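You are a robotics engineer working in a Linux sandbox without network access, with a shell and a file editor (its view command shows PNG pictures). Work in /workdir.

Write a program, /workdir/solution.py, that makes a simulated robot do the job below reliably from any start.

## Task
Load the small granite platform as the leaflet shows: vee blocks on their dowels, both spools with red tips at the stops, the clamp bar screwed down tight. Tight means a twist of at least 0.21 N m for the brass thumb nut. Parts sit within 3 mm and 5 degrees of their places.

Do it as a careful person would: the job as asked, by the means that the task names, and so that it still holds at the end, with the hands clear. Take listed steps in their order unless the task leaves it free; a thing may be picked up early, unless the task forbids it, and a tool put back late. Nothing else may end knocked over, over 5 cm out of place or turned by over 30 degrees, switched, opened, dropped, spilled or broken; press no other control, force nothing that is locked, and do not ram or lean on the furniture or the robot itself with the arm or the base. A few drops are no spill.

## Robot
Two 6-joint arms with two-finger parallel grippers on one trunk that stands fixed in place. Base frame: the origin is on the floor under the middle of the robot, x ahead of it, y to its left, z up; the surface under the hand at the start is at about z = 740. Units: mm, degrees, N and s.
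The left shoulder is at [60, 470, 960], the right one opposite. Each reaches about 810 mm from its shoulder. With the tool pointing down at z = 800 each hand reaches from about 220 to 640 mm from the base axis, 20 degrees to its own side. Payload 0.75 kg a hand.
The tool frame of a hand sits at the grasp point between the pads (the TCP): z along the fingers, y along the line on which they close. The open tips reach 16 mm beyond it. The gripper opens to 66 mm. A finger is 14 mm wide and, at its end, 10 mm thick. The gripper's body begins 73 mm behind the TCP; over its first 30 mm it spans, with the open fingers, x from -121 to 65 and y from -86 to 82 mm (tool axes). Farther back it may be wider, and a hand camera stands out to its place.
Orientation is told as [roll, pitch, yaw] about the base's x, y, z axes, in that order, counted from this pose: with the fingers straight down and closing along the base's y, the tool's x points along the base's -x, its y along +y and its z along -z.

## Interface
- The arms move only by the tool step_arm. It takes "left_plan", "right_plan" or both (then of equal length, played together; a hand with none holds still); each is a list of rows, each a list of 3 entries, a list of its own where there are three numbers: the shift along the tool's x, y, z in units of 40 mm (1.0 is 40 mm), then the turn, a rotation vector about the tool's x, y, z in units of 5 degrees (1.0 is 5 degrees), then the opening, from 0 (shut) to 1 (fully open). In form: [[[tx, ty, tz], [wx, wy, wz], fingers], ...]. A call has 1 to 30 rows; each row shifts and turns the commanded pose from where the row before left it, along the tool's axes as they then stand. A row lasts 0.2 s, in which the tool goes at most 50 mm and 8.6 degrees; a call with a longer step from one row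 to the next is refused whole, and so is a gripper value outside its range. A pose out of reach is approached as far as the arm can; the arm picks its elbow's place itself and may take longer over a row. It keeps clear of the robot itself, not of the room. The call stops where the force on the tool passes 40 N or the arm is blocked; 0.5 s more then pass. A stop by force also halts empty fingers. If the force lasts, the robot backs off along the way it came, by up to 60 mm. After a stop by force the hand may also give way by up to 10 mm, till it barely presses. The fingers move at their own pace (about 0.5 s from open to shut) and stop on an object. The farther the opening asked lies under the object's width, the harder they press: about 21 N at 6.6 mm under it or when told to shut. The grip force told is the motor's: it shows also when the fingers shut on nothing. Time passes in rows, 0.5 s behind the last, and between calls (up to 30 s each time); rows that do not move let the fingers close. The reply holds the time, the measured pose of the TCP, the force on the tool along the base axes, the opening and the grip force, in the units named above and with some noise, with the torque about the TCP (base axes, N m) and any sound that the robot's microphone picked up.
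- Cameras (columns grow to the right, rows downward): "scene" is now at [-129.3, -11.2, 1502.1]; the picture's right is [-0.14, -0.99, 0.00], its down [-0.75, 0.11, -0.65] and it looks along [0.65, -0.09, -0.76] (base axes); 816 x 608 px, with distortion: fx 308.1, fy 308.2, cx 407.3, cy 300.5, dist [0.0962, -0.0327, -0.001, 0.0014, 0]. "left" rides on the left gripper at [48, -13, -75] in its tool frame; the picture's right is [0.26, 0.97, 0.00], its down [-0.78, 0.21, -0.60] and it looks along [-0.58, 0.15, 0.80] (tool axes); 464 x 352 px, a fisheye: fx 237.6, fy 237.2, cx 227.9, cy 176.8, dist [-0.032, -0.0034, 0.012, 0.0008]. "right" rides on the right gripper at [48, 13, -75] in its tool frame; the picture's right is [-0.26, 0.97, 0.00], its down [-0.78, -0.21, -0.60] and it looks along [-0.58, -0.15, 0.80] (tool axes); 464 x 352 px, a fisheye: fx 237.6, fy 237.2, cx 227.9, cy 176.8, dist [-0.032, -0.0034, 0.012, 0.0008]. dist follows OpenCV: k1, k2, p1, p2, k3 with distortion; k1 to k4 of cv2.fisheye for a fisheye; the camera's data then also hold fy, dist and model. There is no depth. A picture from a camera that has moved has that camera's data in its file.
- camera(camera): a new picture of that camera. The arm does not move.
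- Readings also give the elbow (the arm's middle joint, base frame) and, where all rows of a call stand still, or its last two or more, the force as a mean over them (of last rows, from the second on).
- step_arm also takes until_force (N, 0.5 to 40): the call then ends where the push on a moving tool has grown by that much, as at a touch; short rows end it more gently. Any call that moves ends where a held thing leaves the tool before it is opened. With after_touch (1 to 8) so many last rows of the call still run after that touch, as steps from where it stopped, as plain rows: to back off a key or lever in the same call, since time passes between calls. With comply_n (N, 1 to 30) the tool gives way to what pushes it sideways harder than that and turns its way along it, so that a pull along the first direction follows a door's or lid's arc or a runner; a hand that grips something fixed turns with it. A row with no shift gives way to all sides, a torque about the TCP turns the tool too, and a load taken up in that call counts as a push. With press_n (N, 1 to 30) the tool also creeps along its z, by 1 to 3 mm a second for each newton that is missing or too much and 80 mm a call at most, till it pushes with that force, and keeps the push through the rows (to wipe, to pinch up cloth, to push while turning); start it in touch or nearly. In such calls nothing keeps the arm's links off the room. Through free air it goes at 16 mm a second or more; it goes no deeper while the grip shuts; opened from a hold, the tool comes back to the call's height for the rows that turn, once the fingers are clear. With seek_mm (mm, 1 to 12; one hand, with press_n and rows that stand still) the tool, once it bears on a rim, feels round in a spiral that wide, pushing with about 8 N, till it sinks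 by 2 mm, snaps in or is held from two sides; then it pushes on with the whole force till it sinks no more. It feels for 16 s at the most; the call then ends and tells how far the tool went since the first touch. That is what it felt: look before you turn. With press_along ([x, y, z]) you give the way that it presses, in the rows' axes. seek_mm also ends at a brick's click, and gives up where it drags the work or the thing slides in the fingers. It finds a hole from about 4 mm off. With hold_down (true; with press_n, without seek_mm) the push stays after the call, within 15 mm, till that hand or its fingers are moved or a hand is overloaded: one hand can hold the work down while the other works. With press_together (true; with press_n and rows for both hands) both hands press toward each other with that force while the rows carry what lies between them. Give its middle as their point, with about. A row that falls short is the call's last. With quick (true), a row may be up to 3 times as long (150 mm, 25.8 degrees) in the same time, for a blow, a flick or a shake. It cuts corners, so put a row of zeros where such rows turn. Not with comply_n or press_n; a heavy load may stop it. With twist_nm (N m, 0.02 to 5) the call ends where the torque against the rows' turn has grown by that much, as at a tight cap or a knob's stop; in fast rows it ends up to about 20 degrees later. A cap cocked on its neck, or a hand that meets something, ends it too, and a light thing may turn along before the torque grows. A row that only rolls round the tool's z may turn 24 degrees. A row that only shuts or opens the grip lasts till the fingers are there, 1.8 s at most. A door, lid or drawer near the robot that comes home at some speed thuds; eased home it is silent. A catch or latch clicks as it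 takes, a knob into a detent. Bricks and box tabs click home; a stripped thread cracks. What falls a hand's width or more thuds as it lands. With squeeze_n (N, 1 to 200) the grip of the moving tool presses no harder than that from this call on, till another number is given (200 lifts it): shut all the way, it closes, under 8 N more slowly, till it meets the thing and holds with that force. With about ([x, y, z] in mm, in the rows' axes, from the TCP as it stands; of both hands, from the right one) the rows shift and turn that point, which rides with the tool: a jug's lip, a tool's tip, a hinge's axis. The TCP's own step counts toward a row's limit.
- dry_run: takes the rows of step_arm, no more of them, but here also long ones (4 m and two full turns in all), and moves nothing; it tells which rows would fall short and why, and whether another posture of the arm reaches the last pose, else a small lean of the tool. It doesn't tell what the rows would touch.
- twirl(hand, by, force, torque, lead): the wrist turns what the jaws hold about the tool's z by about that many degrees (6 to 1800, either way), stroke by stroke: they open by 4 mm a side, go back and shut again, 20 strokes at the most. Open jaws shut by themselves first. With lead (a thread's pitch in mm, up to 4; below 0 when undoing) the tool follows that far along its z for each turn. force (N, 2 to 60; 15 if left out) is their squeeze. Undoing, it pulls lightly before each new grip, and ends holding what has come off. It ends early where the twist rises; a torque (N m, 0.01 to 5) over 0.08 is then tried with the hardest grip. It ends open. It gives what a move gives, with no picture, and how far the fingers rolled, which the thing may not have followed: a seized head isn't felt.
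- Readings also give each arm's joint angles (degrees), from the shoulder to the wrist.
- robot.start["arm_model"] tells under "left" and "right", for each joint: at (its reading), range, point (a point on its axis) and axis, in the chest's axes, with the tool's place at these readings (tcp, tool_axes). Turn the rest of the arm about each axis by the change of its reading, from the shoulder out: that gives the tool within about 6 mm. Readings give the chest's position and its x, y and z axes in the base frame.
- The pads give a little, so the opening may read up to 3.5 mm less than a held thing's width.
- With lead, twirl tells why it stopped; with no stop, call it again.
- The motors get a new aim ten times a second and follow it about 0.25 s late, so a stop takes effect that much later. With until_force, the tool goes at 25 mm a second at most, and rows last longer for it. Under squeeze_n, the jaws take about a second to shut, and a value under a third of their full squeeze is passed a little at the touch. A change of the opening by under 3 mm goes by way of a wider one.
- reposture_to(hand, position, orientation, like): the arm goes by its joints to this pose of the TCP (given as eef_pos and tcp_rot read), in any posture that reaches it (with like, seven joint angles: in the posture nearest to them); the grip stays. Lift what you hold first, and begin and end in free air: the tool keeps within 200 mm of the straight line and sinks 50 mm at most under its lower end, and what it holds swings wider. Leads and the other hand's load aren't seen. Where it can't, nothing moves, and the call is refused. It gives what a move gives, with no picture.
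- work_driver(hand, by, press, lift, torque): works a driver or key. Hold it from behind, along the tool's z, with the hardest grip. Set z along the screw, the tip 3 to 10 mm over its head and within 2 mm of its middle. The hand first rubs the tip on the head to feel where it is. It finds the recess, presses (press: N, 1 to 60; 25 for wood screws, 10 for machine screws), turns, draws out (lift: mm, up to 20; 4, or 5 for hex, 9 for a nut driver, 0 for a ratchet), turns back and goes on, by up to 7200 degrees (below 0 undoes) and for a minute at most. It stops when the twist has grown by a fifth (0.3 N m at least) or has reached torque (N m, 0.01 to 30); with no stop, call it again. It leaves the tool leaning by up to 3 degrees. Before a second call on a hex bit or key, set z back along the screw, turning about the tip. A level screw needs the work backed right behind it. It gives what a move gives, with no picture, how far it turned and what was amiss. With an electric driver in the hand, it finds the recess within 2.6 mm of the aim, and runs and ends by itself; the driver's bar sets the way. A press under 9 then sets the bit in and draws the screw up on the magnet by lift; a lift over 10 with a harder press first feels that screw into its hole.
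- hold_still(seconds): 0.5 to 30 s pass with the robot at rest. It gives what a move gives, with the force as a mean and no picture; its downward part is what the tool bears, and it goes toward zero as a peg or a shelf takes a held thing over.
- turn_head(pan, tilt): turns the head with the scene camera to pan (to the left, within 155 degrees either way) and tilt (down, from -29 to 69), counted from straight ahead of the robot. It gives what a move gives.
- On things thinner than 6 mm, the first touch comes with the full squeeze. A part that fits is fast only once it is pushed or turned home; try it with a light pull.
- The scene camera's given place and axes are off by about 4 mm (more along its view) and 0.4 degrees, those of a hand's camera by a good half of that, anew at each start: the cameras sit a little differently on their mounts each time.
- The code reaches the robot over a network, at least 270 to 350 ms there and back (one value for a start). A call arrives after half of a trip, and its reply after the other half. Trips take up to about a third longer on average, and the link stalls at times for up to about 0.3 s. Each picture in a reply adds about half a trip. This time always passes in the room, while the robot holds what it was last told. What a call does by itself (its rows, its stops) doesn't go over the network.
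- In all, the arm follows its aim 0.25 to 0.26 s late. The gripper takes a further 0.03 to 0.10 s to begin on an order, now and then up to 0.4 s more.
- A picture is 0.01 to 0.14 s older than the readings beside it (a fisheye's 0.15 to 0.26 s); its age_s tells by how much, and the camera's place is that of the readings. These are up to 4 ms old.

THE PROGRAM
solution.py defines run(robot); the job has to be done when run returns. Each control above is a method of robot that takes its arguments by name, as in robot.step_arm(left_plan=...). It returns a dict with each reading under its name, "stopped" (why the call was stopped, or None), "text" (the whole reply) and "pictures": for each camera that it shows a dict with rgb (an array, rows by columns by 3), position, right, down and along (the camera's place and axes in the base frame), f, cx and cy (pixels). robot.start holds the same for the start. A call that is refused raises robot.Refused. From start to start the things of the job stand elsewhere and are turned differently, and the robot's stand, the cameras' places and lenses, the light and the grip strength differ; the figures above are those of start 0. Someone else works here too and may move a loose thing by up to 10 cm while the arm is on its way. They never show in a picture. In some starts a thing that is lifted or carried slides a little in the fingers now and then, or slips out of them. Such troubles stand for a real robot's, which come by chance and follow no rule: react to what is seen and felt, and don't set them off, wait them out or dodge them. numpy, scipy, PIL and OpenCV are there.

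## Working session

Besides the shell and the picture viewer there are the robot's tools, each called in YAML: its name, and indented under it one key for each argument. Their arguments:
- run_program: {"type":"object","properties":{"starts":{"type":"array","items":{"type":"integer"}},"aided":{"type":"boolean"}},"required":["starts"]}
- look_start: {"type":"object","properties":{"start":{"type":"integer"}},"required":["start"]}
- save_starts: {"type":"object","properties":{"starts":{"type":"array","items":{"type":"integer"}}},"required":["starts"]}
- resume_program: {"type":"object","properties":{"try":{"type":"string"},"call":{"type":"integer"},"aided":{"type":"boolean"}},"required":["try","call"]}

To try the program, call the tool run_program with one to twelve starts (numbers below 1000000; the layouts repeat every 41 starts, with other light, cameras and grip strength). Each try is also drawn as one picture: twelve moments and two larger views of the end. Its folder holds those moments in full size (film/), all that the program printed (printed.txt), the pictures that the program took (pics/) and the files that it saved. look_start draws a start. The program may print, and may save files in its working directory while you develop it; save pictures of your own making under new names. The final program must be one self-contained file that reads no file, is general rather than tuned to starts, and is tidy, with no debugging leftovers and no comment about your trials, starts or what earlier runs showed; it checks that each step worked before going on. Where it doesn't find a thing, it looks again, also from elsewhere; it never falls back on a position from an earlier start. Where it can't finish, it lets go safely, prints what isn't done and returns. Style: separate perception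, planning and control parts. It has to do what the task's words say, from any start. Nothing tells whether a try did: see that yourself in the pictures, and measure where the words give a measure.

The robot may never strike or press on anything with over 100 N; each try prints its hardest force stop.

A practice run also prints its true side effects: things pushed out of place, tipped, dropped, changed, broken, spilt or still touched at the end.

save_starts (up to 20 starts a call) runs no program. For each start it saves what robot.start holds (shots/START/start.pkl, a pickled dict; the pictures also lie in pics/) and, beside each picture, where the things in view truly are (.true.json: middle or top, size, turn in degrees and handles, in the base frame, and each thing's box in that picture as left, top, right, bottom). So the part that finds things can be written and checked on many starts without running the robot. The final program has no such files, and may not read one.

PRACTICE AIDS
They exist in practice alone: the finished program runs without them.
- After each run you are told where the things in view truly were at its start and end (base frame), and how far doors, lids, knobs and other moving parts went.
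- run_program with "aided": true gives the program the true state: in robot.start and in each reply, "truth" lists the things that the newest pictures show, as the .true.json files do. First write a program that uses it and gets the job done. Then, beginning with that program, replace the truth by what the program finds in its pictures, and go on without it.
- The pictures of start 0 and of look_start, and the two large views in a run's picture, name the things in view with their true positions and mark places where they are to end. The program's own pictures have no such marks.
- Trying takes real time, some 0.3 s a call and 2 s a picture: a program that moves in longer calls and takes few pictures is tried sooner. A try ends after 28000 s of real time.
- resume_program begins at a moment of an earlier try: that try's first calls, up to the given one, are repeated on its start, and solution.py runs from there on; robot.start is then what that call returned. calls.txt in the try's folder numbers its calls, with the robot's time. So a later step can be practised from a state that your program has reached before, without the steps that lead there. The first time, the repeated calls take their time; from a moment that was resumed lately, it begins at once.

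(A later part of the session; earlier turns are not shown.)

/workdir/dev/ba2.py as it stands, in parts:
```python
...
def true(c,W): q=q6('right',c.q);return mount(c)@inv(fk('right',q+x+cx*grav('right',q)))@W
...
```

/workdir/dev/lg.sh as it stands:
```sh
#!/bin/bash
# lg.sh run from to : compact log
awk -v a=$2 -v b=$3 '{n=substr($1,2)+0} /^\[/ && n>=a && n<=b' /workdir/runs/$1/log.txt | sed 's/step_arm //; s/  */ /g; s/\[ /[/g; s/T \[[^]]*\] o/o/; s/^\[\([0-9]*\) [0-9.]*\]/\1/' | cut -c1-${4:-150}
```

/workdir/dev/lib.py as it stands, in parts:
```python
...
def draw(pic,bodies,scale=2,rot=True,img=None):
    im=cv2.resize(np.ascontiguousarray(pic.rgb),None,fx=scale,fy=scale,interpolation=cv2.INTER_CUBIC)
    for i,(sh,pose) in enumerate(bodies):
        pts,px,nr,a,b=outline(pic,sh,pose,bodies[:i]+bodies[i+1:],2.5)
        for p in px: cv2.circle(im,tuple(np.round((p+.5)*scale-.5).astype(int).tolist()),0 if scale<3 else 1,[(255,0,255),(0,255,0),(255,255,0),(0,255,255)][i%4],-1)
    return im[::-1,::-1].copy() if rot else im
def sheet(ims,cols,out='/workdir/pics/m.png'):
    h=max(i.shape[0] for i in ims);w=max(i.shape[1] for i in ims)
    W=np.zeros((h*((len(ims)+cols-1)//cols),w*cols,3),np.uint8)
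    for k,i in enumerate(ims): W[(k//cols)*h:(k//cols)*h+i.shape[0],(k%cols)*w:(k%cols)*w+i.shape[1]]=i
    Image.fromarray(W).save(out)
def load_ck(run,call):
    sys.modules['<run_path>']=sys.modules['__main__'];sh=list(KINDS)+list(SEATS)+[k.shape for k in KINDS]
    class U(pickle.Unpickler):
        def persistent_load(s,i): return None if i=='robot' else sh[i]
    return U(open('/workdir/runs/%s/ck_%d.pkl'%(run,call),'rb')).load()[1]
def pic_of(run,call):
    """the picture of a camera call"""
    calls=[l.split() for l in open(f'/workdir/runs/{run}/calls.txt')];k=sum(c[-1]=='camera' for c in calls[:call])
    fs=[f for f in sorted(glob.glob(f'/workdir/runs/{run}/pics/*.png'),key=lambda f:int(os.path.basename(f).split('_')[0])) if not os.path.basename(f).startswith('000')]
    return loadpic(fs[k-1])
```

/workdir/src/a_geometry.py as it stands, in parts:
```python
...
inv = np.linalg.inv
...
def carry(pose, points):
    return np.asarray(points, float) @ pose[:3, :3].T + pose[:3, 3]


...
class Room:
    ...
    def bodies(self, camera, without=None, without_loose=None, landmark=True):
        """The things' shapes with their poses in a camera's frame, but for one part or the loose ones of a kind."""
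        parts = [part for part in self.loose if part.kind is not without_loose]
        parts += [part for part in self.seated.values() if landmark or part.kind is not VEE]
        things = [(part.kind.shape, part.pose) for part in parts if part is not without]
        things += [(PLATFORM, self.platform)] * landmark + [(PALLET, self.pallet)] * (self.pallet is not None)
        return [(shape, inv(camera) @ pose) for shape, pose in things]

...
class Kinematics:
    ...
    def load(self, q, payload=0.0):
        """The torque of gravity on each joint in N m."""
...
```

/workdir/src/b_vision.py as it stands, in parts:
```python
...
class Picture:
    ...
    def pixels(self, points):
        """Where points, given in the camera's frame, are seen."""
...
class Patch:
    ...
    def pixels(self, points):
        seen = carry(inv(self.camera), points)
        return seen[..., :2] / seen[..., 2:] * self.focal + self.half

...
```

```bash
cd /workdir; for s in 5 6; do grep survey runs/022_start$s/log.txt | head -1 | sed 's/\.0//g'; done; cat > dev/t27.py <<'E'
exec(open('/workdir/dev/lib.py').read())
ims=[]
for s in (5,6):
    job=load_ck(f'022_start{s}',18);pic=pic_of(f'022_start{s}',5)
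    print(job.room.platform[:3,3])
    im=draw(pic,job.room.bodies(pic.pose),4,rot=False)
    c=pic.pixels(carry(inv(pic.pose),job.room.platform[:3,3]))*4
    ims.append(im[int(c[1])-250:int(c[1])+400,int(c[0])-400:int(c[0])+450])
sheet(ims,2)
E
python3 dev/t27.py
```

```text
[5 6.3] survey [('vee block', [303, 121, 755], 1), ('vee block', [370, 255, 755], 1), ('vee block', [379, 350, 755], 1), ('vee block', [481, 149, 755], 1), ('spool', [336, -81, 803], 1), ('spool', [353, -12, 803], 1), ('clamp bar', [472, -305, 748], 1), ('thumb nut', [337, -198, 749], 1), ('thumb nut', [512, -190, 811], 0)]
[5 6.6] survey [('vee block', [333, 356, 755], 1), ('vee block', [319, 289, 755], 1), ('vee block', [446, 347, 755], 1), ('vee block', [265, 370, 755], 1), ('spool', [336, 94, 803], 1), ('spool', [326, 163, 803], 1), ('clamp bar', [388, -178, 748], 1), ('thumb nut', [480, -357, 749], 1), ('thumb nut', [454, -144, 811], 0)]
[495.58 -34.4  808.  ]
[499.54  15.03 808.  ]
```

View /workdir/pics/m.png

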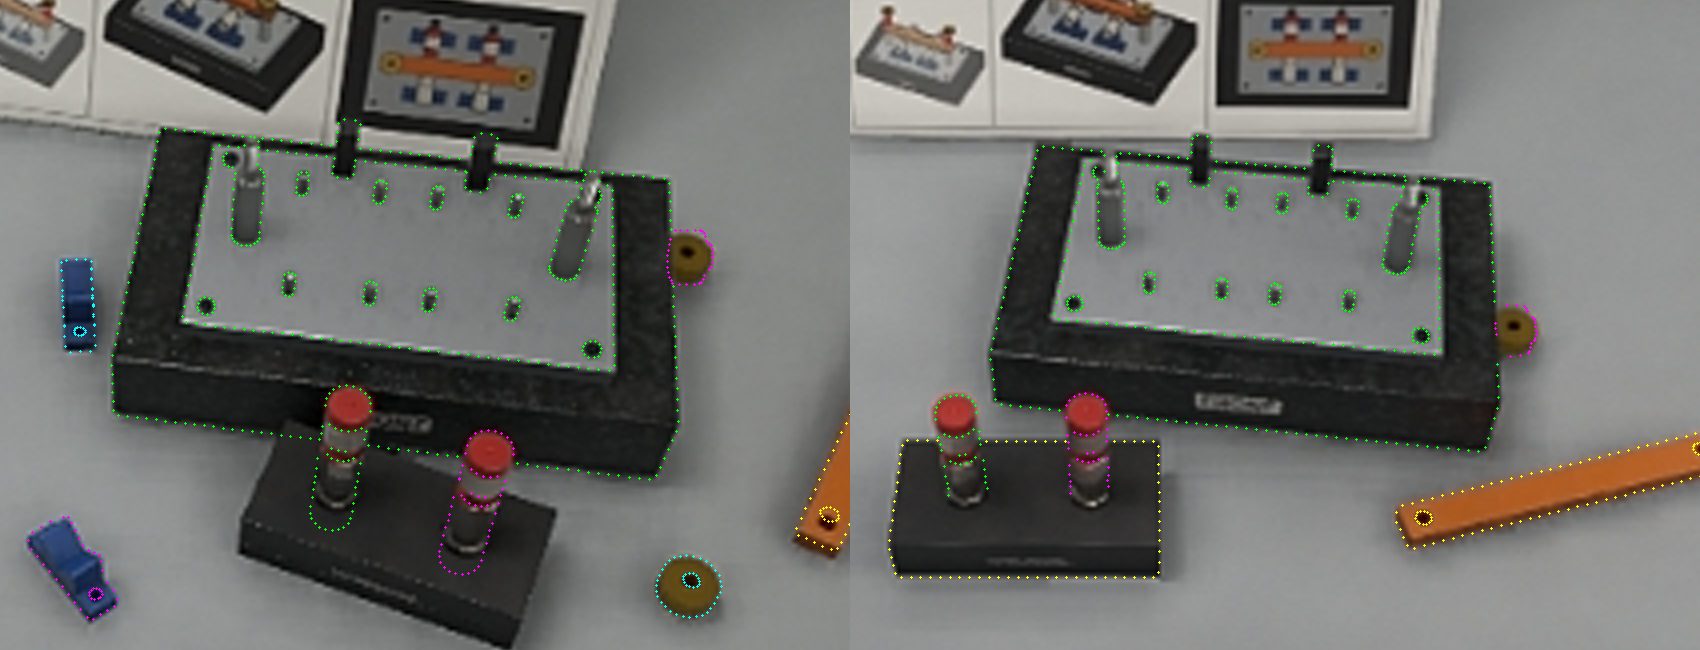

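```bash
cd /workdir; grep -n "SETBACK\|filled\|CHECKPOINT\| leg " runs/022_start7/log.txt | tail -22 | cut -c1-140; grep -n "SETBACK\|filled\| leg " runs/022_start9/log.txt | cut -c1-140; ls runs/022_start7/film
```

```text
220:[129 238.7] leg vee block left 0 10 near right vee block 0.2
261:[156 296.6] filled near right vee block
262:[156 296.6] CHECKPOINT step
267:[158 303.2] leg spool left 1 305 None 3.4
304:[180 352.5] leg spool left 1 260 left spool 0.1
341:[203 410.9] filled left spool
342:[203 410.9] CHECKPOINT step
346:[205 415.7] leg spool left 1 305 None 3.6
385:[228 467.1] leg spool left 1 260 right spool 0.3
432:[256 541.0] filled right spool
433:[256 541.0] CHECKPOINT step
442:[258 545.0] CHECKPOINT step
443:[258 545.0] SETBACK no grip on the clamp bar was found
447:[260 578.9] CHECKPOINT step
456:[262 583.5] CHECKPOINT step
457:[262 583.5] SETBACK no grip on the clamp bar was found
461:[264 617.7] CHECKPOINT step
470:[266 622.6] CHECKPOINT step
471:[266 622.6] SETBACK no grip on the clamp bar was found
475:[268 656.6] CHECKPOINT step
484:[270 661.4] CHECKPOINT step
485:[270 661.4] SETBACK no grip on the clamp bar was found
32:[21 52.1] leg vee block left 0 315 far left vee block 5.1
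76:[49 118.1] filled far left vee block
87:[53 127.0] leg vee block left 5 310 far right vee block 4.2
92:[56 138.2] SETBACK the vee block is not where it was
106:[63 155.5] leg vee block left 5 310 far right vee block 4.2
260:[153 448.9] SETBACK the vee block is not in the fingers
264:[156 462.2] SETBACK the left hand stopped: stopped in row 4 (left hand): the arm was blocked; the commanded pose is now the measured one
298:[175 503.5] leg vee block left 5 310 far right vee block 4.5
322:[190 540.0] SETBACK the vee block is not in the fingers
362:[212 585.9] leg vee block left 5 310 far right vee block 4.1
417:[245 674.2] filled far right vee block
427:[249 681.3] leg vee block left 0 20 near left vee block 0.3
469:[276 731.3] filled near left vee block
478:[280 740.7] leg vee block left 5 330 near right vee block 2.5
522:[308 814.6] filled near right vee block
528:[310 819.5] leg spool left 1 45 None 4.4
572:[336 876.8] leg spool left 1 120 left spool 1.0
618:[364 948.5] filled left spool
623:[366 956.1] leg spool left 1 45 None 5.4
667:[392 1017.1] leg spool left 1 115 right spool 1.9
713:[420 1097.4] filled right spool
730:[426 1118.0] leg clamp bar right 5 0 None 7.5
771:[450 1163.6] SETBACK the clamp bar is not where it was
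00_0s.png
01_28s.png
02_71s.png
03_100s.png
04_128s.png
05_183s.png
06_229s.png
07_334s.png
08_424s.png
09_530s.png
10_657s.png
11_696s.png
```

View /workdir/runs/022_start7/film.png

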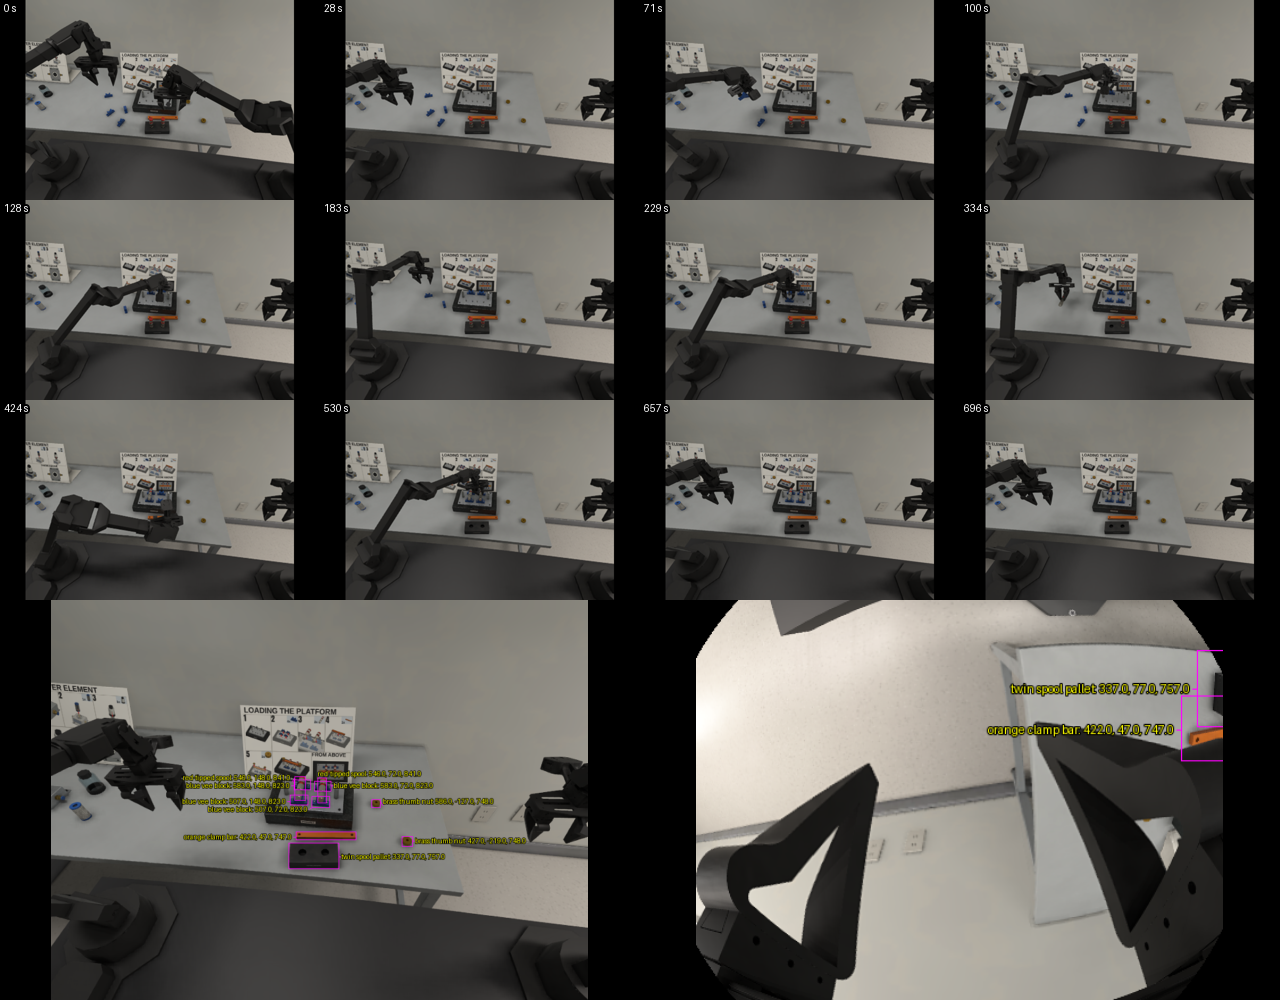

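```bash
cd /workdir; cat dev/t8.py; ls shots; python3 -c "
import json;d=json.load(open('shots/7/pics/000_scene.true.json'));print(json.dumps(d)[:2500])"
```

```text
exec(open('dev/lib.py').read())
NAMES={'blue vee block':VEE,'red-tipped spool':SPOOL,'orange clamp bar':BAR,'brass thumb nut':NUT}
class H:
    def __init__(s,side):
        s.side=side;m=Kinematics(side);M=inv(frame(np.array([[.26*SIDES[side],.97,0],[-.78,.21*SIDES[side],-.6],[-.58,.15*SIDES[side],.8]]).T,[48,-13*SIDES[side],-75]))
        s.calibration=Calibration(m,M,M);s.home=m.solve(tool_pose([330,250*SIDES[side],1000]))[0]
def room_of(s):
    st=pickle.load(open(f'shots/{s}/start.pkl','rb'));sc=Picture(st['pictures']['scene'])
    W=find_platform(sc);room=Room(W,find_leaflet(sc,W))
    for x in json.load(open(f'shots/{s}/pics/000_scene.true.json'))['things']:
        k=NAMES.get(x['name'])
        if k: room.loose.append(Part(k,shift(*x['centre'][:2],803 if k is SPOOL else 740)@turn(2,rad(x['yaw']))))
        if 'pallet' in x['name']: room.pallet=shift(*x['centre'][:2],740)@turn(2,rad(x['yaw']))
    return room
def tilt(T): return int(deg(np.arccos(-T[2,2])))
if __name__=='__main__':
  hands=[H('left'),H('right')]
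  for s in map(int,sys.argv[1:]):
    room=room_of(s);print('start',s,room.platform[:2,3].round())
    for seat in SEATS:
        parts=[p for p in room.loose if p.kind is seat.kind]
        for n in range(3):
            t=time.time();leg=plan_carry(room,hands,parts,seat)
            if leg is None: print('   ',seat.name,'NO PLAN');part=parts[0];break
            part=leg.part;parts=[part];g=seat.kind.grips[leg.grip];A=leg.pose_at(leg.start)@g;B=leg.pose_at(leg.end)@g;c=leg.hand.calibration
            t1=time.time();pts,mg=hand_skin(leg.hand.side,seat.kind.widths[leg.grip]);ps=carry(inv(g),part_skin(seat.kind))
            try: way=len(plan_way(leg.hand,Obstacles.of(room,part),c.joints(shift(0,0,leg.start.rise)@A)[0],c.joints(shift(0,0,leg.end.rise)@B)[0],np.r_[pts,ps],np.r_[mg,np.full(len(ps),2)]))
            except Setback: way='NO WAY'
            print('   ',seat.name,leg.hand.side,'pinch',leg.grip//72,'ang',leg.grip%72*5,'tilt',tilt(A),tilt(B),'left',int(c.joints(A)[1]),int(c.joints(B)[1]),'cam up' if B[2,0]>.2 else '','cost %.1f'%leg.total,'SEAT' if leg.seat else leg.pose_at(leg.end)[:2,3].round(),'way',way,'%.1f %.1f'%(t1-t,time.time()-t1))
            part.pose=leg.pose_at(leg.end)
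            if leg.seat:break
        part.pose=room.platform@seat.pose;room.loose.remove(part);room.seated[seat]=part
0
1
10
11
12
13
14
15
16
17
18
19
2
3
4
5
6
7
8
9
{"time_s": 0.0, "things": [{"name": "blue vee block", "centre": [429.0, 411.0, 755.0], "size": [58.0, 18.0, 30.0], "yaw": -32.0, "tilt": 0, "foot_top_z": [740.0, 770.0], "box": [245, 330, 272, 354]}, {"name": "blue vee block", "centre": [357.0, 315.0, 755.0], "size": [58.0, 18.0, 30.0], "yaw": 158.0, "tilt": 0, "foot_top_z": [740.0, 770.0], "box": [278, 360, 303, 387]}, {"name": "blue vee block", "centre": [587.0, 483.0, 755.0], "size": [58.0, 18.0, 30.0], "yaw": 111.0, "tilt": 0, "foot_top_z": [740.0, 770.0], "box": [240, 281, 265, 298]}, {"name": "blue vee block", "centre": [466.0, 316.0, 755.0], "size": [58.0, 18.0, 30.0], "yaw": 25.0, "tilt": 0, "foot_top_z": [740.0, 770.0], "box": [297, 321, 311, 345]}, {"name": "red-tipped spool", "centre": [333.0, 110.0, 803.0], "size": [22.0, 22.0, 100.0], "yaw": -84.0, "tilt": 0, "foot_top_z": [753.0, 853.0], "box": [375, 356, 389, 389]}, {"name": "red-tipped spool", "centre": [341.0, 40.0, 803.0], "size": [22.0, 22.0, 100.0], "yaw": -84.0, "tilt": 0, "foot_top_z": [753.0, 853.0], "box": [412, 356, 424, 389]}, {"name": "orange clamp bar", "centre": [422.0, 47.0, 747.0], "size": [200.0, 22.0, 15.0], "yaw": 96.0, "tilt": 0, "foot_top_z": [740.0, 755.0], "box": [372, 352, 463, 364]}, {"name": "brass thumb nut", "centre": [586.0, -127.0, 748.0], "size": [30.0, 30.0, 17.0], "yaw": -28.0, "tilt": 0, "foot_top_z": [740.0, 757.0], "box": [488, 304, 500, 315]}, {"name": "brass thumb nut", "centre": [427.0, -219.0, 748.0], "size": [30.0, 30.0, 17.0], "yaw": 26.0, "tilt": 0, "foot_top_z": [740.0, 757.0], "box": [533, 359, 549, 374]}, {"name": "twin spool pallet", "centre":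 [337.0, 75.0, 757.0], "size": [150.0, 70.0, 35.0], "yaw": -84.0, "tilt": 0, "foot_top_z": [740.0, 775.0], "box": [362, 369, 438, 408]}]}
```

```bash
cd /workdir; dev/lg.sh 022_start9 50 156 170 | grep -v stock
```

```text
50 . left 3 [605.6 90.7 943. ] F [-0.2 0.5 -3.9] o 66.2 0.0 
51 . left 10 [491.1 337.5 940.5] F [9.3 -2.7 -0.7] o 66.2 0.0 
52 . left 5 [483.7 340.1 858.5] F [0.1 -0.8 3.6] o 66.2 0.1 
53 found vee block 0.92 103 [617.9 304.3 755. ] [0. -0. 1. 738.9]
53 found vee block 0.87 109 [495. 343.6 755. ] [0. -0. 1. 740.]
53 found vee block 0.68 44 [400.4 231.2 755. ] [0. -0. 1. 739.8]
53 leg vee block left 5 310 far right vee block 4.2
54 . left 29 [465.6 367.3 808.4] F [6.3 -0.4 -5.9] o 66.2 0.0 
55 . left 1 [465.2 368. 808.1] F [5.4 -0.2 -4.8] o 49.9 0.1 
56 pick vee block 20 share 0.0 0 [0. -0. 0.] [-0. 0. -0.] [4. 4. 3.]
56 SETBACK the vee block is not where it was
57 . left 20 [293.2 429.1 1009.2] F [1.6 0.2 -4.5] o 49.9 0.2 
58 survey [('vee block', [401.0, 232.0, 755.0], 1), ('vee block', [560.0, 338.0, 755.0], 1), ('vee block', [615.0, 303.0, 755.0], 1), ('spool', [418.0, 76.0, 803.0], 1), 
58 CHECKPOINT step
59 . left 15 [548.8 79.6 920. ] F [-8.6 7.7 -1.1] o 66.2 0.0 
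60 seat far left vee block 1.0 69 69 [0.8 -0.1 -0.3] [-0.4 -1.3 -0. ] [0.7 0.1 0.6] True
60 CHECKPOINT step
61 . left 8 [395.3 229.4 886.9] F [5.9 -5.2 -3.1] o 66.2 0.1 
62 . left 2 [390.1 230.5 857.8] F [0.8 -0.1 3.1] o 66.2 0.1 
63 found vee block 0.8 99 [399.3 232.9 755. ] [-0. -0. 1. 739.5]
63 leg vee block left 5 310 far right vee block 4.2
64 . left 30 [380.3 267.6 808.9] F [1.3 -1.4 2.7] o 66.2 0.0 
65 . left 1 [380.1 268.3 808.2] F [1.7 0. 2.4] o 50.1 0.0 
66 pick vee block 20 share 0.82 150 [1.1 -0.2 -0.6] [0.6 0.2 1.5] [0.2 0.3 0.2]
67 . left 4 [387.9 253.9 786.6] F [-4.1 2.8 4.1] o 50.1 0.1 
68 pick vee block 0 share 0.74 157 [-0.1 -0.1 0.3] [-0.2 0.1 -0.7] [0.1 0.2 0.1]
69 . left 3 [390.8 243.7 770.1] F [-4.1 2.3 4. ] o 50.1 0.0 
70 . left 3 [391.2 243.3 769.7] F [-2.3 1.3 3.1] o 35.6 24.6 
70 gripped 35.6 of 36.7 24.6
71 . left 3 [389.8 243.1 781.9] F [4.9 -2.1 -8.5] o 35.6 25.2 
72 held 35.6 moved [-0.3 0.1 -1.9] [0.8 -0.5 0.6] F [4.9 -2.1 -8.5]
73 . left 7 [437.9 230.3 955.4] F [3.3 0.8 -5.9] o 35.8 24.4 
74 . left 22 [627.5 20.8 917.6] F [-10.9 10.3 -0.5] o 35.8 24.5 
75 . left 3 [627.2 19.7 872. ] F [2.4 -2.3 1.3] o 35.8 24.3 
76 held 35.8 SLID moved [1.1 0.7 2.2] [3.1 3.9 0.7] F [2.4 -2.3 1.3]
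77 . left 8 [622.1 20.6 857.5] F [10.7 -11.5 -6.3] o 35.8 24.9 
78 held 35.8 SLID moved [0. 0. 0.4] [-0.8 0.8 -0.9] F [10.7 -11.5 -6.3]
78 line up [-1.3 1.1 -4.4] [0.2 1.2 1.4]
79 . left 1 [622.3 19.3 859.2] F [10.4 -12.2 -4.6] o 35.8 24.4 
80 held 35.8 moved [-0.3 0.1 0.3] [0.5 -0. 0.6] F [10.4 -12.2 -4.6]
80 line up [0.5 0.1 -2.3] [0.4 0.1 -0.4]
81 . left 4 [623.4 20. 858. ] F [1.6 -0.2 1.8] o 35.8 24.4 
82 . left 17 [623.3 20.7 855.1] F [9.9 -11. -1.3] o 35.8 24.9 
83 held 35.8 moved [0.4 -0.2 -0.5] [-0.4 -1.1 -0. ] F [9.9 -11. -1.3]
83 seen [0.8 1.2 13.2] [-0.2 -0.8 0.5] [9.9 -11. -1.3]
84 . left 17 [621.9 20. 851.9] F [10.9 -12.2 -2.7] o 35.8 24.2 
85 held 35.8 moved [-0.5 0.1 0.8] [0.3 -2.8 -1.2] F [10.9 -12.2 -2.7]
85 seen [1.3 -0.7 10.4] [-2.4 -2.5 1.1] [10.9 -12.2 -2.7]
86 . left 17 [620.9 20.6 850.9] F [11.9 -12.4 -3.8] o 35.8 24.6 
87 held 35.8 SLID moved [1.8 -0.2 -0.4] [-0.1 -12. 3.4] F [11.9 -12.4 -3.8]
87 seen [4.1 -1.3 9.6] [-5.2 -14.6 -2.1] [11.9 -12.4 -3.8]
88 . left 17 [618.3 21. 851.4] F [6.3 -7.9 -3.2] o 35.7 24.6 
89 held 35.7 moved [-0.4 -0.2 -0.5] [-0.1 -1.4 -0.4] F [6.3 -7.9 -3.2]
89 seen [1.8 -0.7 11.1] [-5.5 -16. -0.8] [6.3 -7.9 -3.2]
90 . left 4 [618.2 21.7 853. ] F [3.7 -5.8 -7.6] o 35.7 23.9 
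91 . left 14 [629. 19.4 873.8] F [-10.3 9.2 -0.7] o 35.7 24.3 
92 held 35.7 moved [1. -0.2 -1. ] [0.1 3.6 2. ] F [-10.3 9.2 -0.7]
92 line up [0.3 -1.4 11.3] [0.4 -0.3 -2.4]
93 . left 2 [628. 20.6 862.1] F [2.2 -1.7 0.6] o 35.7 24.0 
94 held 35.7 moved [-0.4 0.1 0.1] [0.1 1.5 -0.5] F [2.2 -1.7 0.6]
94 line up [-1.3 -0.1 -1. ] [0.4 1.8 0.3]
95 . left 1 [628.6 20. 863.2] F [-1.1 0.4 -3.8] o 35.7 24.4 
96 held 35.7 SLID moved [-0.4 -0.2 -0.3] [-1.3 3.6 -1.7] F [-1.1 0.4 -3.8]
96 line up [-1.7 -0.1 1.6] [1.9 4.7 1.9]
97 . left 8 [629.1 23.4 860. ] F [15.5 -12.9 -3.8] o 35.7 24.5 
98 held 35.7 moved [-0.2 -0. 0.4] [0.2 0.3 0. ] F [15.5 -12.9 -3.8]
98 line up [2. 2.9 -2.1] [0.1 0.6 0.1]
99 . left 1 [625.9 19.8 860.4] F [16.2 -13.3 -5.5] o 35.7 24.7 
100 held 35.7 moved [-0.1 0.1 0.2] [0. 0.2 0. ] F [16.2 -13.3 -5.5]
100 line up [-0.5 -1. -1.3] [-0.1 0.3 -0.2]
101 . left 4 [626.6 20.2 855.3] F [-8.4 8.2 2.1] o 35.5 23.7 
102 . left 17 [625. 21.1 855.2] F [4.2 -4.9 -2.3] o 35.5 23.6 
103 held 35.5 moved [0. -0.7 -0.7] [0.1 0.3 0.7] F [4.2 -4.9 -2.3]
103 seen [-1.6 0.5 14.2] [0.9 0.3 -0.2] [4.2 -4.9 -2.3]
104 . left 17 [627.2 20.9 855.5] F [12.7 -12.1 -0.7] o 35.5 22.9 
105 held 35.5 moved [-0. 0.2 0.2] [0.6 2.3 1.4] F [12.7 -12.1 -0.7]
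105 seen [-0. 0.8 14. ] [2.1 1.4 -1.8] [12.7 -12.1 -0.7]
106 . left 17 [627.1 20. 855.5] F [12.2 -13.1 0.7] o 35.4 22.6 
107 held 35.4 moved [-0.2 -0.1 -0. ] [0.1 0.6 -0. ] F [12.2 -13.1 0.7]
107 seen [-0.6 -0. 14.1] [2.4 2.3 -1.1] [12.2 -13.1 0.7]
108 . left 4 [628.2 19.5 865.4] F [-1.1 -0.6 -6.5] o 35.4 23.6 
109 . left 3 [626.4 20.5 859.4] F [14.1 -13.7 -5.2] o 35.4 23.3 
110 held 35.4 moved [-0. 0.1 0.3] [0.1 -0.2 -0.1] F [14.1 -13.7 -5.2]
110 line up [-0.9 0.1 -2. ] [0. 0.3 -0.2]
111 . left 4 [627.7 20.4 856.3] F [-1.5 1. 1.2] o 35.4 23.1 
112 . left 17 [627.2 21.7 855.2] F [11.7 -12. -2. ] o 35.3 23.0 
113 held 35.3 SLID moved [-0.1 0.5 0.3] [2.4 2.9 2. ] F [11.7 -12. -2. ]
113 seen [-0.7 2. 13.8] [1.3 2.6 -3.2] [11.7 -12. -2. ]
114 . left 17 [629.2 20.1 854.9] F [13.9 -13.1 -1.4] o 35.2 22.3 
115 held 35.2 moved [-0.1 0.1 -0. ] [0.7 2.1 0.5] F [13.9 -13.1 -1.4]
115 seen [0.3 0.7 13.4] [1.7 4.4 -2.3] [13.9 -13.1 -1.4]
116 . left 17 [628.8 19.2 855.1] F [13.6 -13.5 -1.4] o 34.2 21.4 
117 held 34.2 moved [-0.5 -0.6 0.4] [0.3 -0.2 1.2] F [13.6 -13.5 -1.4]
117 seen [0.6 -0.4 13.6] [2.4 4.1 -1.9] [13.6 -13.5 -1.4]
118 . left 4 [629.1 19.2 863.1] F [3.4 -3.7 -5.6] o 34.5 21.6 
119 . left 8 [622.9 18.5 860.8] F [11.3 -12.4 -6.4] o 34.5 21.2 
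120 held 34.5 SLID moved [-0.7 1.4 1. ] [6.2 1.6 1.3] F [11.3 -12.4 -6.4]
120 line up [1.2 -1.4 -0.7] [-2.2 2.2 -5.7]
121 . left 5 [621.2 16.7 864.3] F [-8.9 10.4 1.8] o 34.5 20.7 
122 held 34.5 moved [0.4 -0.2 -1.2] [-0. 0.4 -0.9] F [-8.9 10.4 1.8]
122 line up [-0.7 -1.4 2.7] [-1.2 0.4 0.4]
123 . left 1 [623.1 17.5 865.6] F [-5. 4.5 0.1] o 34.5 21.3 
124 held 34.5 moved [0.5 -0.1 0. ] [0. -1.3 0.8] F [-5. 4.5 0.1]
124 line up [1.9 -0. 3.6] [0.3 -1.8 -0.6]
125 . left 2 [623.2 17.5 860. ] F [-10.6 10.7 1.2] o 34.5 21.8 
126 held 34.5 moved [-0.9 0.3 0.8] [0.2 1.6 -0.1] F [-10.6 10.7 1.2]
126 line up [1.2 -0.3 -1.7] [0.3 1.7 -0.3]
127 . left 1 [621.4 18. 856.3] F [11. -10.5 -6.4] o 34.5 20.9 
128 held 34.5 moved [0.4 0. 0.4] [0.1 -2.7 0.5] F [11. -10.5 -6.4]
128 line up [1.2 0.5 -5.9] [0.3 -1.2 -0.4]
129 . left 4 [621.6 17.7 856.7] F [1. -3.4 0.2] o 34.5 21.4 
130 . left 17 [620.7 17.9 856.1] F [7. -8.4 -1.8] o 31.4 24.8 
131 held 31.4 SLID moved [-1.1 0.5 1. ] [9.9 1.4 7.5] F [7. -8.4 -1.8]
131 seen [0.4 -0.2 13.9] [0.4 1.5 -12.1] [7. -8.4 -1.8]
132 . left 17 [621.6 16.6 857.2] F [-0.5 -0.6 -2.2] o 31.4 25.3 
133 held 31.4 SLID moved [-0.1 0.4 0.3] [2.3 0.7 0.5] F [-0.5 -0.6 -2.2]
133 seen [0.7 -1. 14.6] [-0.7 2.5 -8.4] [-0.5 -0.6 -2.2]
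134 . left 17 [621.8 16.7 856.5] F [-1. 2. 5.3] o 31.4 25.5 
135 held 31.4 moved [-0. -0. -0.3] [-0.1 -0.3 0.2] F [-1. 2. 5.3]
135 seen [0.6 -0.9 13.6] [-1.1 1.3 -4.5] [-1. 2. 5.3]
136 . left 5 [623.2 14.5 882.1] F [-3.8 5.4 -2.2] o 31.4 25.1 
137 . left 5 [620.2 19.9 856.8] F [10.6 -12.2 -4.2] o 31.4 24.8 
138 held 31.4 moved [0.1 -0.4 -0.6] [-0.3 0.5 -0.3] F [10.6 -12.2 -4.2]
138 line up [-1.5 1.2 -5.7] [-1.5 -0.1 -1.8]
139 . left 1 [620.8 19.7 856.7] F [-9.8 12.9 1.7] o 31.4 25.1 
140 held 31.4 moved [0.4 0.2 -0.2] [-0.1 -1.5 0. ] F [-9.8 12.9 1.7]
140 line up [-0. 1.1 -5.9] [-0.8 -2.6 -1.5]
141 . left 2 [622.6 19. 856.7] F [-2.5 -2.2 5.6] o 31.4 25.4 
142 held 31.4 SLID moved [0.1 -0.3 -0.2] [-0.9 0.2 -0.5] F [-2.5 -2.2 5.6]
142 line up [0.3 0.1 -5.8] [-0.7 -1. -1. ]
143 . left 1 [620.6 20.5 858. ] F [11.9 -15.7 -6.4] o 31.4 25.4 
144 held 31.4 moved [0.1 -0.1 -0.1] [-0.7 0.3 -0.5] F [11.9 -15.7 -6.4]
144 line up [-1.5 1.8 -4.3] [-0.9 -0.7 -0.3]
145 . left 2 [621.9 20. 861.4] F [-9.6 11. -0.3] o 31.4 25.3 
146 held 31.4 moved [-0.4 0.1 0.3] [0. 0.9 -0.3] F [-9.6 11. -0.3]
146 line up [-0.1 0.6 -0.3] [-1.1 0.4 -1.1]
147 . left 4 [624.1 18.8 858.7] F [-10.3 11.4 1.4] o 31.4 24.8 
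148 . left 17 [624.6 18.4 856.9] F [6.3 -7.9 -3.4] o 31.4 24.8 
149 held 31.4 moved [-0.2 0.1 0.3] [0.4 0. 0.6] F [6.3 -7.9 -3.4]
149 seen [3.1 -0.3 14.4] [-0.9 -0.4 -1.3] [6.3 -7.9 -3.4]
150 . left 17 [621.4 16.6 855.2] F [-4.1 4.7 2.7] o 31.4 25.2 
151 held 31.4 moved [0.3 -0. -0.2] [-0.1 -1. 0.2] F [-4.1 4.7 2.7]
151 seen [-0.1 -2. 12.9] [-0.6 -1.6 -1.1] [-4.1 4.7 2.7]
152 . left 17 [618.4 17.5 852.5] F [-0.7 2.5 -3.1] o 31.4 25.2 
153 SETBACK the vee block is not in the fingers
154 . left 6 [609. 24.9 854.8] F [23. -29.6 -12.7] o 31.4 25.2 
156 . left 5 [605.4 32.3 852.2] F [-4.3 4.7 -0.9] o 31.4 24.5 stopped in row 4 (left hand): the arm was blocked; the commanded pose is now the measured one 
156 SETBACK the left hand stopped: stopped in row 4 (left hand): the arm was blocked; the commanded pose is now the measured one
```

```bash
cd /workdir; dev/lg.sh 022_start9 135 147 170 | grep -v held; echo; dev/lg.sh 022_start9 425 452 170; for s in 8 1; do grep -n -B14 "does not get to its place" runs/022_start$s/log.txt | sed 's/  */ /g' | cut -c1-170; done
```

```text
135 seen [0.6 -0.9 13.6] [-1.1 1.3 -4.5] [-1. 2. 5.3]
136 . left 5 [623.2 14.5 882.1] F [-3.8 5.4 -2.2] o 31.4 25.1 
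136 stock [-14.9 -2.2 -8.5] [0.5 -0.8 -0.2] [-0.1 -0.2 -2.5 -0.9 1. 1.9]
137 . left 5 [620.2 19.9 856.8] F [10.6 -12.2 -4.2] o 31.4 24.8 
138 line up [-1.5 1.2 -5.7] [-1.5 -0.1 -1.8]
138 stock [5.4 1.1 2.4] [0.1 0.2 -0.2] [0.1 -0.5 1.9 0.7 -1. -1.5]
139 . left 1 [620.8 19.7 856.7] F [-9.8 12.9 1.7] o 31.4 25.1 
140 line up [-0. 1.1 -5.9] [-0.8 -2.6 -1.5]
140 stock [4.6 0.8 1.8] [-0.3 0.2 0.2] [-0. 0.2 0.5 0.3 -0.1 -0.5]
141 . left 2 [622.6 19. 856.7] F [-2.5 -2.2 5.6] o 31.4 25.4 
142 line up [0.3 0.1 -5.8] [-0.7 -1. -1. ]
142 stock [4.4 -0.1 2.8] [-0.6 0.1 0.1] [-0.1 1.6 -2.3 -0.2 1.2 0.6]
143 . left 1 [620.6 20.5 858. ] F [11.9 -15.7 -6.4] o 31.4 25.4 
144 line up [-1.5 1.8 -4.3] [-0.9 -0.7 -0.3]
144 stock [4.7 1.3 -0. ] [-0.1 0.1 0. ] [-0.1 -1.1 2.9 1.1 -0.8 -1.8]
145 . left 2 [621.9 20. 861.4] F [-9.6 11. -0.3] o 31.4 25.3 
146 line up [-0.1 0.6 -0.3] [-1.1 0.4 -1.1]
146 stock [1.2 1.1 -0.4] [0.1 0.3 -0. ] [0.1 -0.7 1.4 0.1 -0.4 -0.5]
147 . left 4 [624.1 18.8 858.7] F [-10.3 11.4 1.4] o 31.4 24.8 

425 . right 10 [454.9 -277.6 854.5] F [-7.4 -3.1 0.2] o 66.0 0.1 
426 found clamp bar 0.68 108 [466. -295.3 747.5] [0. -0. 1. 739.2]
426 leg clamp bar right 5 0 None 7.5
426 stock [-1.5 0.6 1.3] [-0. 0.2 0.1] [0.1 0.5 -0.6 0. 0.3 0.1]
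427 . right 14 [465.7 -283.9 809. ] F [1.2 1.1 3.2] o 66.0 0.0 
428 . right 1 [465.7 -284.4 808.6] F [2.2 0.5 3.4] o 35.2 0.1 
429 pick clamp bar 20 share 1.0 152 [-1.3 -1.7 -0.7] [0.1 -0.3 -0.1] [0.2 0.8 0.8]
429 stock [0.9 -0.2 0.5] [-0. -0. -0.2] [-0.1 0. 0.1 0.1 -0.1 -0.3]
430 . right 4 [465.3 -284.9 783.6] F [0.9 0.1 2.4] o 35.2 0.1 
431 pick clamp bar 0 share 1.0 155 [0.4 0.6 -0.2] [0. -0.1 0. ] [0.2 0.7 0.5]
431 stock [-0.8 -0.7 -0.2] [-0.4 0.2 -0.4] [-0. 0.3 -0.7 0.1 0.7 -0.4]
432 . right 3 [463.6 -282.3 762.7] F [2.5 1.4 2.3] o 35.2 0.0 
432 stock [-2.3 2.1 0.4] [0.2 -0. 0.1] [0.4 -0.1 0.2 -0.1 -0.4 0.7]
433 . right 1 [464.1 -284.5 762. ] F [-5.2 -1. 1.3] o 35.2 0.1 
433 stock [-0.4 0.9 0.9] [0. -0.1 -0. ] [0.1 0. 0.2 0.1 -0.3 0. ]
434 . right 1 [464.6 -286.2 762.2] F [-6.8 -2.3 0.7] o 35.2 0.0 
434 stock [1.1 0.2 0.7] [-0.2 0.1 0. ] [-0.1 0.1 0.1 0.1 0. -0.1]
435 . right 1 [465.4 -285. 763.7] F [-1.6 -1.4 -1.4] o 35.2 0.0 
436 . right 3 [466.3 -283.8 764.5] F [-1.5 -0.7 0.1] o 21.4 24.5 
436 gripped 21.4 of 22 24.5
436 stock [-1.6 -0.8 -1.4] [0.1 -0.1 0. ] [0.1 -0. -0.3 0. 0.2 0.1]
437 . right 3 [466.2 -283.7 778.6] F [1.6 1. -4.7] o 21.4 25.0 
438 held 21.4 moved [0.4 -0.2 1.2] [0.1 0.2 -0.1] F [1.6 1. -4.7]
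438 stock [0.1 -0. 0.9] [-0.3 0.1 0.1] [-0. 0.3 -0.3 0.1 0.3 -0. ]
439 . right 13 [434.1 -180.5 786.2] F [-7.7 -6.4 0.4] o 21.4 24.9 
440 held 21.4 moved [0.9 0.2 -0.7] [-0.2 0.1 0.1] F [-7.7 -6.4 0.4]
440 stock [0.5 1.1 1.5] [-0.2 0.2 -0.1] [0. 0.1 0.1 -0.2 0. 0.1]
441 . right 2 [433.4 -178.8 773.8] F [2.6 0.8 1.6] o 21.4 24.9 
441 stock [-0.6 0.8 -0.8] [-0. -0.2 -0.2] [0. -0.2 0.2 0.2 0. -0.3]
442 . right 2 [435.3 -177.7 766.9] F [-1.6 -1.3 -0.3] o 21.4 24.7 
442 lower 2 1.9 [-1.6 -1.3 -0.3]
443 . right 2 [436. -177.3 765.5] F [-2.5 -2.1 2.3] o 21.4 24.4 
443 lower -1 0.6 [-2.5 -2.1 2.3]
444 . right 2 [436.6 -176.7 764.8] F [-0.6 -1. 7. ] o 21.4 24.4 
444 lower -4 -0.1 [-0.6 -1. 7. ]
445 . right 1 [436.7 -176.7 764.8] F [-3.5 -2.1 5.8] o 21.4 24.4 
446 . right 1 [436.7 -176.7 764.7] F [-3.1 -1.6 1.8] o 35.6 0.0 
447 . right 6 [437.6 -178.2 810.4] F [-1.2 -2. -3.9] o 35.6 0.1 
447 stock [2. -0.2 -0.6] [0.1 0. 0.1] [-0.2 -0.1 0. -0. -0. -0.2]
448 . right 17 [291.5 -429. 1010.5] F [5.9 1.7 2.5] o 35.6 0.0 
448 stock [3. 0.9 0.8] [-0.2 0.2 -0.1] [-0. -0.4 0.5 0.2 0.2 -0.2]
449 . left 22 [393.7 -123.4 824.1] F [-5.7 9.6 2.4] o 66.0 0.0 
450 found clamp bar 0.83 116 [469.8 -216.7 747.5] [-0. -0. 1. 738.8]
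450 SETBACK the clamp bar is not where it was
450 stock [1.2 4. -2.5] [0. 0.3 -0. ] [0.4 -0.6 0.8 -0.7 0.1 0.9]
451 . left 23 [290.8 427.4 1007.4] F [6. -1.7 1. ] o 66.0 0.1 
79-[49 119.1] . step_arm right 22 [323.4 133.3 856. ] F [ -5.7 -11.6 0.9] T [-2.1 0.5 0.4] o 66.2 0.0 
80-[49 119.1] stock [1.8 0.6 0.1] [0. 0.3 0.3] [ 0. -0.2 0.4 -0.1 -0.1 0.4]
81-[50 120.2] . step_arm right 1 [325.1 136.6 849.6] F [0.6 2.4 2.1] T [-1.9 0.5 0.7] o 66.2 0.0 
82-[51 120.2] found vee block 0.91 100 [343.8 199.3 755. ] [ 0. -0. 1. 740.8]
83-[51 120.2] found vee block 0.87 109 [454.7 152.7 755. ] [ 0. 0. 1. 739.3]
84-[51 120.2] leg vee block right 3 320 None 8.8
85-[51 120.2] stock [-3.5 -0. -1.5] [-0.1 -0.6 -0.3] [-0. -0.1 -0.3 0.4 -0.2 -0.6]
86-[52 126.2] . step_arm right 10 [328.6 169.2 820. ] F [-2.4 -8.5 4.3] T [-4.3 0.8 -0.2] o 66.2 0.0 
87-[53 127.4] . step_arm right 1 [328.8 170.2 819.5] F [ -4.6 -13.3 4.5] T [-0.7 -1.2 1.1] o 31.2 0.1 
88-[54 127.4] pick vee block 20 share 0.92 130 [-0.3 -1.4 1.1] [ 0.5 -0.3 -0.1] [0.2 0.3 0.3]
89-[54 127.4] stock [-4.4 -0.3 -1.1] [-0.1 -0.3 -0.4] [-0.1 0.1 -0.9 0.5 0.4 -1. ]
90-[55 129.7] . step_arm right 4 [337. 180.6 819.5] F [ -3.4 -10.8 17.4] T [-15.9 -0.3 -1.5] o 31.2 0.0 
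91-[55 129.7] stock [-22. 0.9 -14.6] [-0. -2.1 -1.6] [-0.1 -1.7 -0.7 -0.7 0.4 -1.4]
92-[56 131.3] . step_arm right 4 [338.4 181.9 819.4] F [ 5. 7.2 27.4] T [-27. -1.2 0.1] o 31.2 0.1 
93:[56 131.3] SETBACK the right hand does not get to its place
312-[186 426.5] stock [-4.1 -1.1 -1. ] [ 0.4 -0.7 0.2] [ 0. 0. -0.4 -0.9 -0.1 1. ]
313-[187 428.0] . step_arm left 3 [689.1 229.2 776.8] F [13.5 -4.4 -6.2] T [-0.8 -1.9 0.3] o 17.6 30.0 
314-[188 428.0] held 17.6 moved [ 2.9 -0. -0.4] [0.5 0.6 0.8] F [13.5 -4.4 -6.2]
315-[188 428.0] stock [4.5 1. 1.7] [-0.2 0.7 0.1] [ 0. 0.1 0.3 0.5 0.2 -0.3]
316-[189 433.7] . step_arm left 5 [688.7 227.8 850.5] F [ 0.6 0.2 -5.2] T [-0.8 -1.9 0.3] o 17.6 30.7 
317-[189 433.7] stock [ 0.7 -1. 1.6] [ 0. 0.1 -0.2] [-0.1 0.2 -0.2 0. 0. -0.3]
318-[190 437.6] . step_arm left 15 [577. 345.5 850. ] F [ 9.7 -4.9 -4.9] T [-1.6 -0.7 -0.4] o 17.6 29.5 
319-[190 437.6] stock [1.4 2.2 0.2] [-0.1 0.6 0.1] [ 0.1 -0.3 0.6 -0.6 -0.3 0.3]
320-[191 439.3] . step_arm left 4 [577.7 345.2 786.7] F [0.1 0.4 2.1] T [0.8 1. 1.7] o 17.6 30.4 
321-[192 439.3] held 17.6 moved [0.2 0.2 0. ] [-0.3 -0. -0.2] F [0.1 0.4 2.1]
322-[192 439.3] stock [1.9 1.3 0.4] [-0.3 0.4 -0. ] [-0. 0. 0.1 -0.6 0.1 0.2]
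323-[193 441.1] . step_arm left 2 [577.9 347.4 771.3] F [-6.3 2.8 2.2] T [0.8 1.1 1.2] o 17.6 30.0 
324-[193 441.1] stock [1.3 2.4 2.6] [-0.6 -0.1 0.2] [ 0. 0.3 0. -0. 0.3 0. ]
325-[194 442.3] . step_arm left 1 [586.3 343. 778.2] F [ 3. -1.2 -4.4] T [0.4 1. 0.9] o 17.6 30.0 
326:[194 442.3] SETBACK the left hand does not get to its place
```

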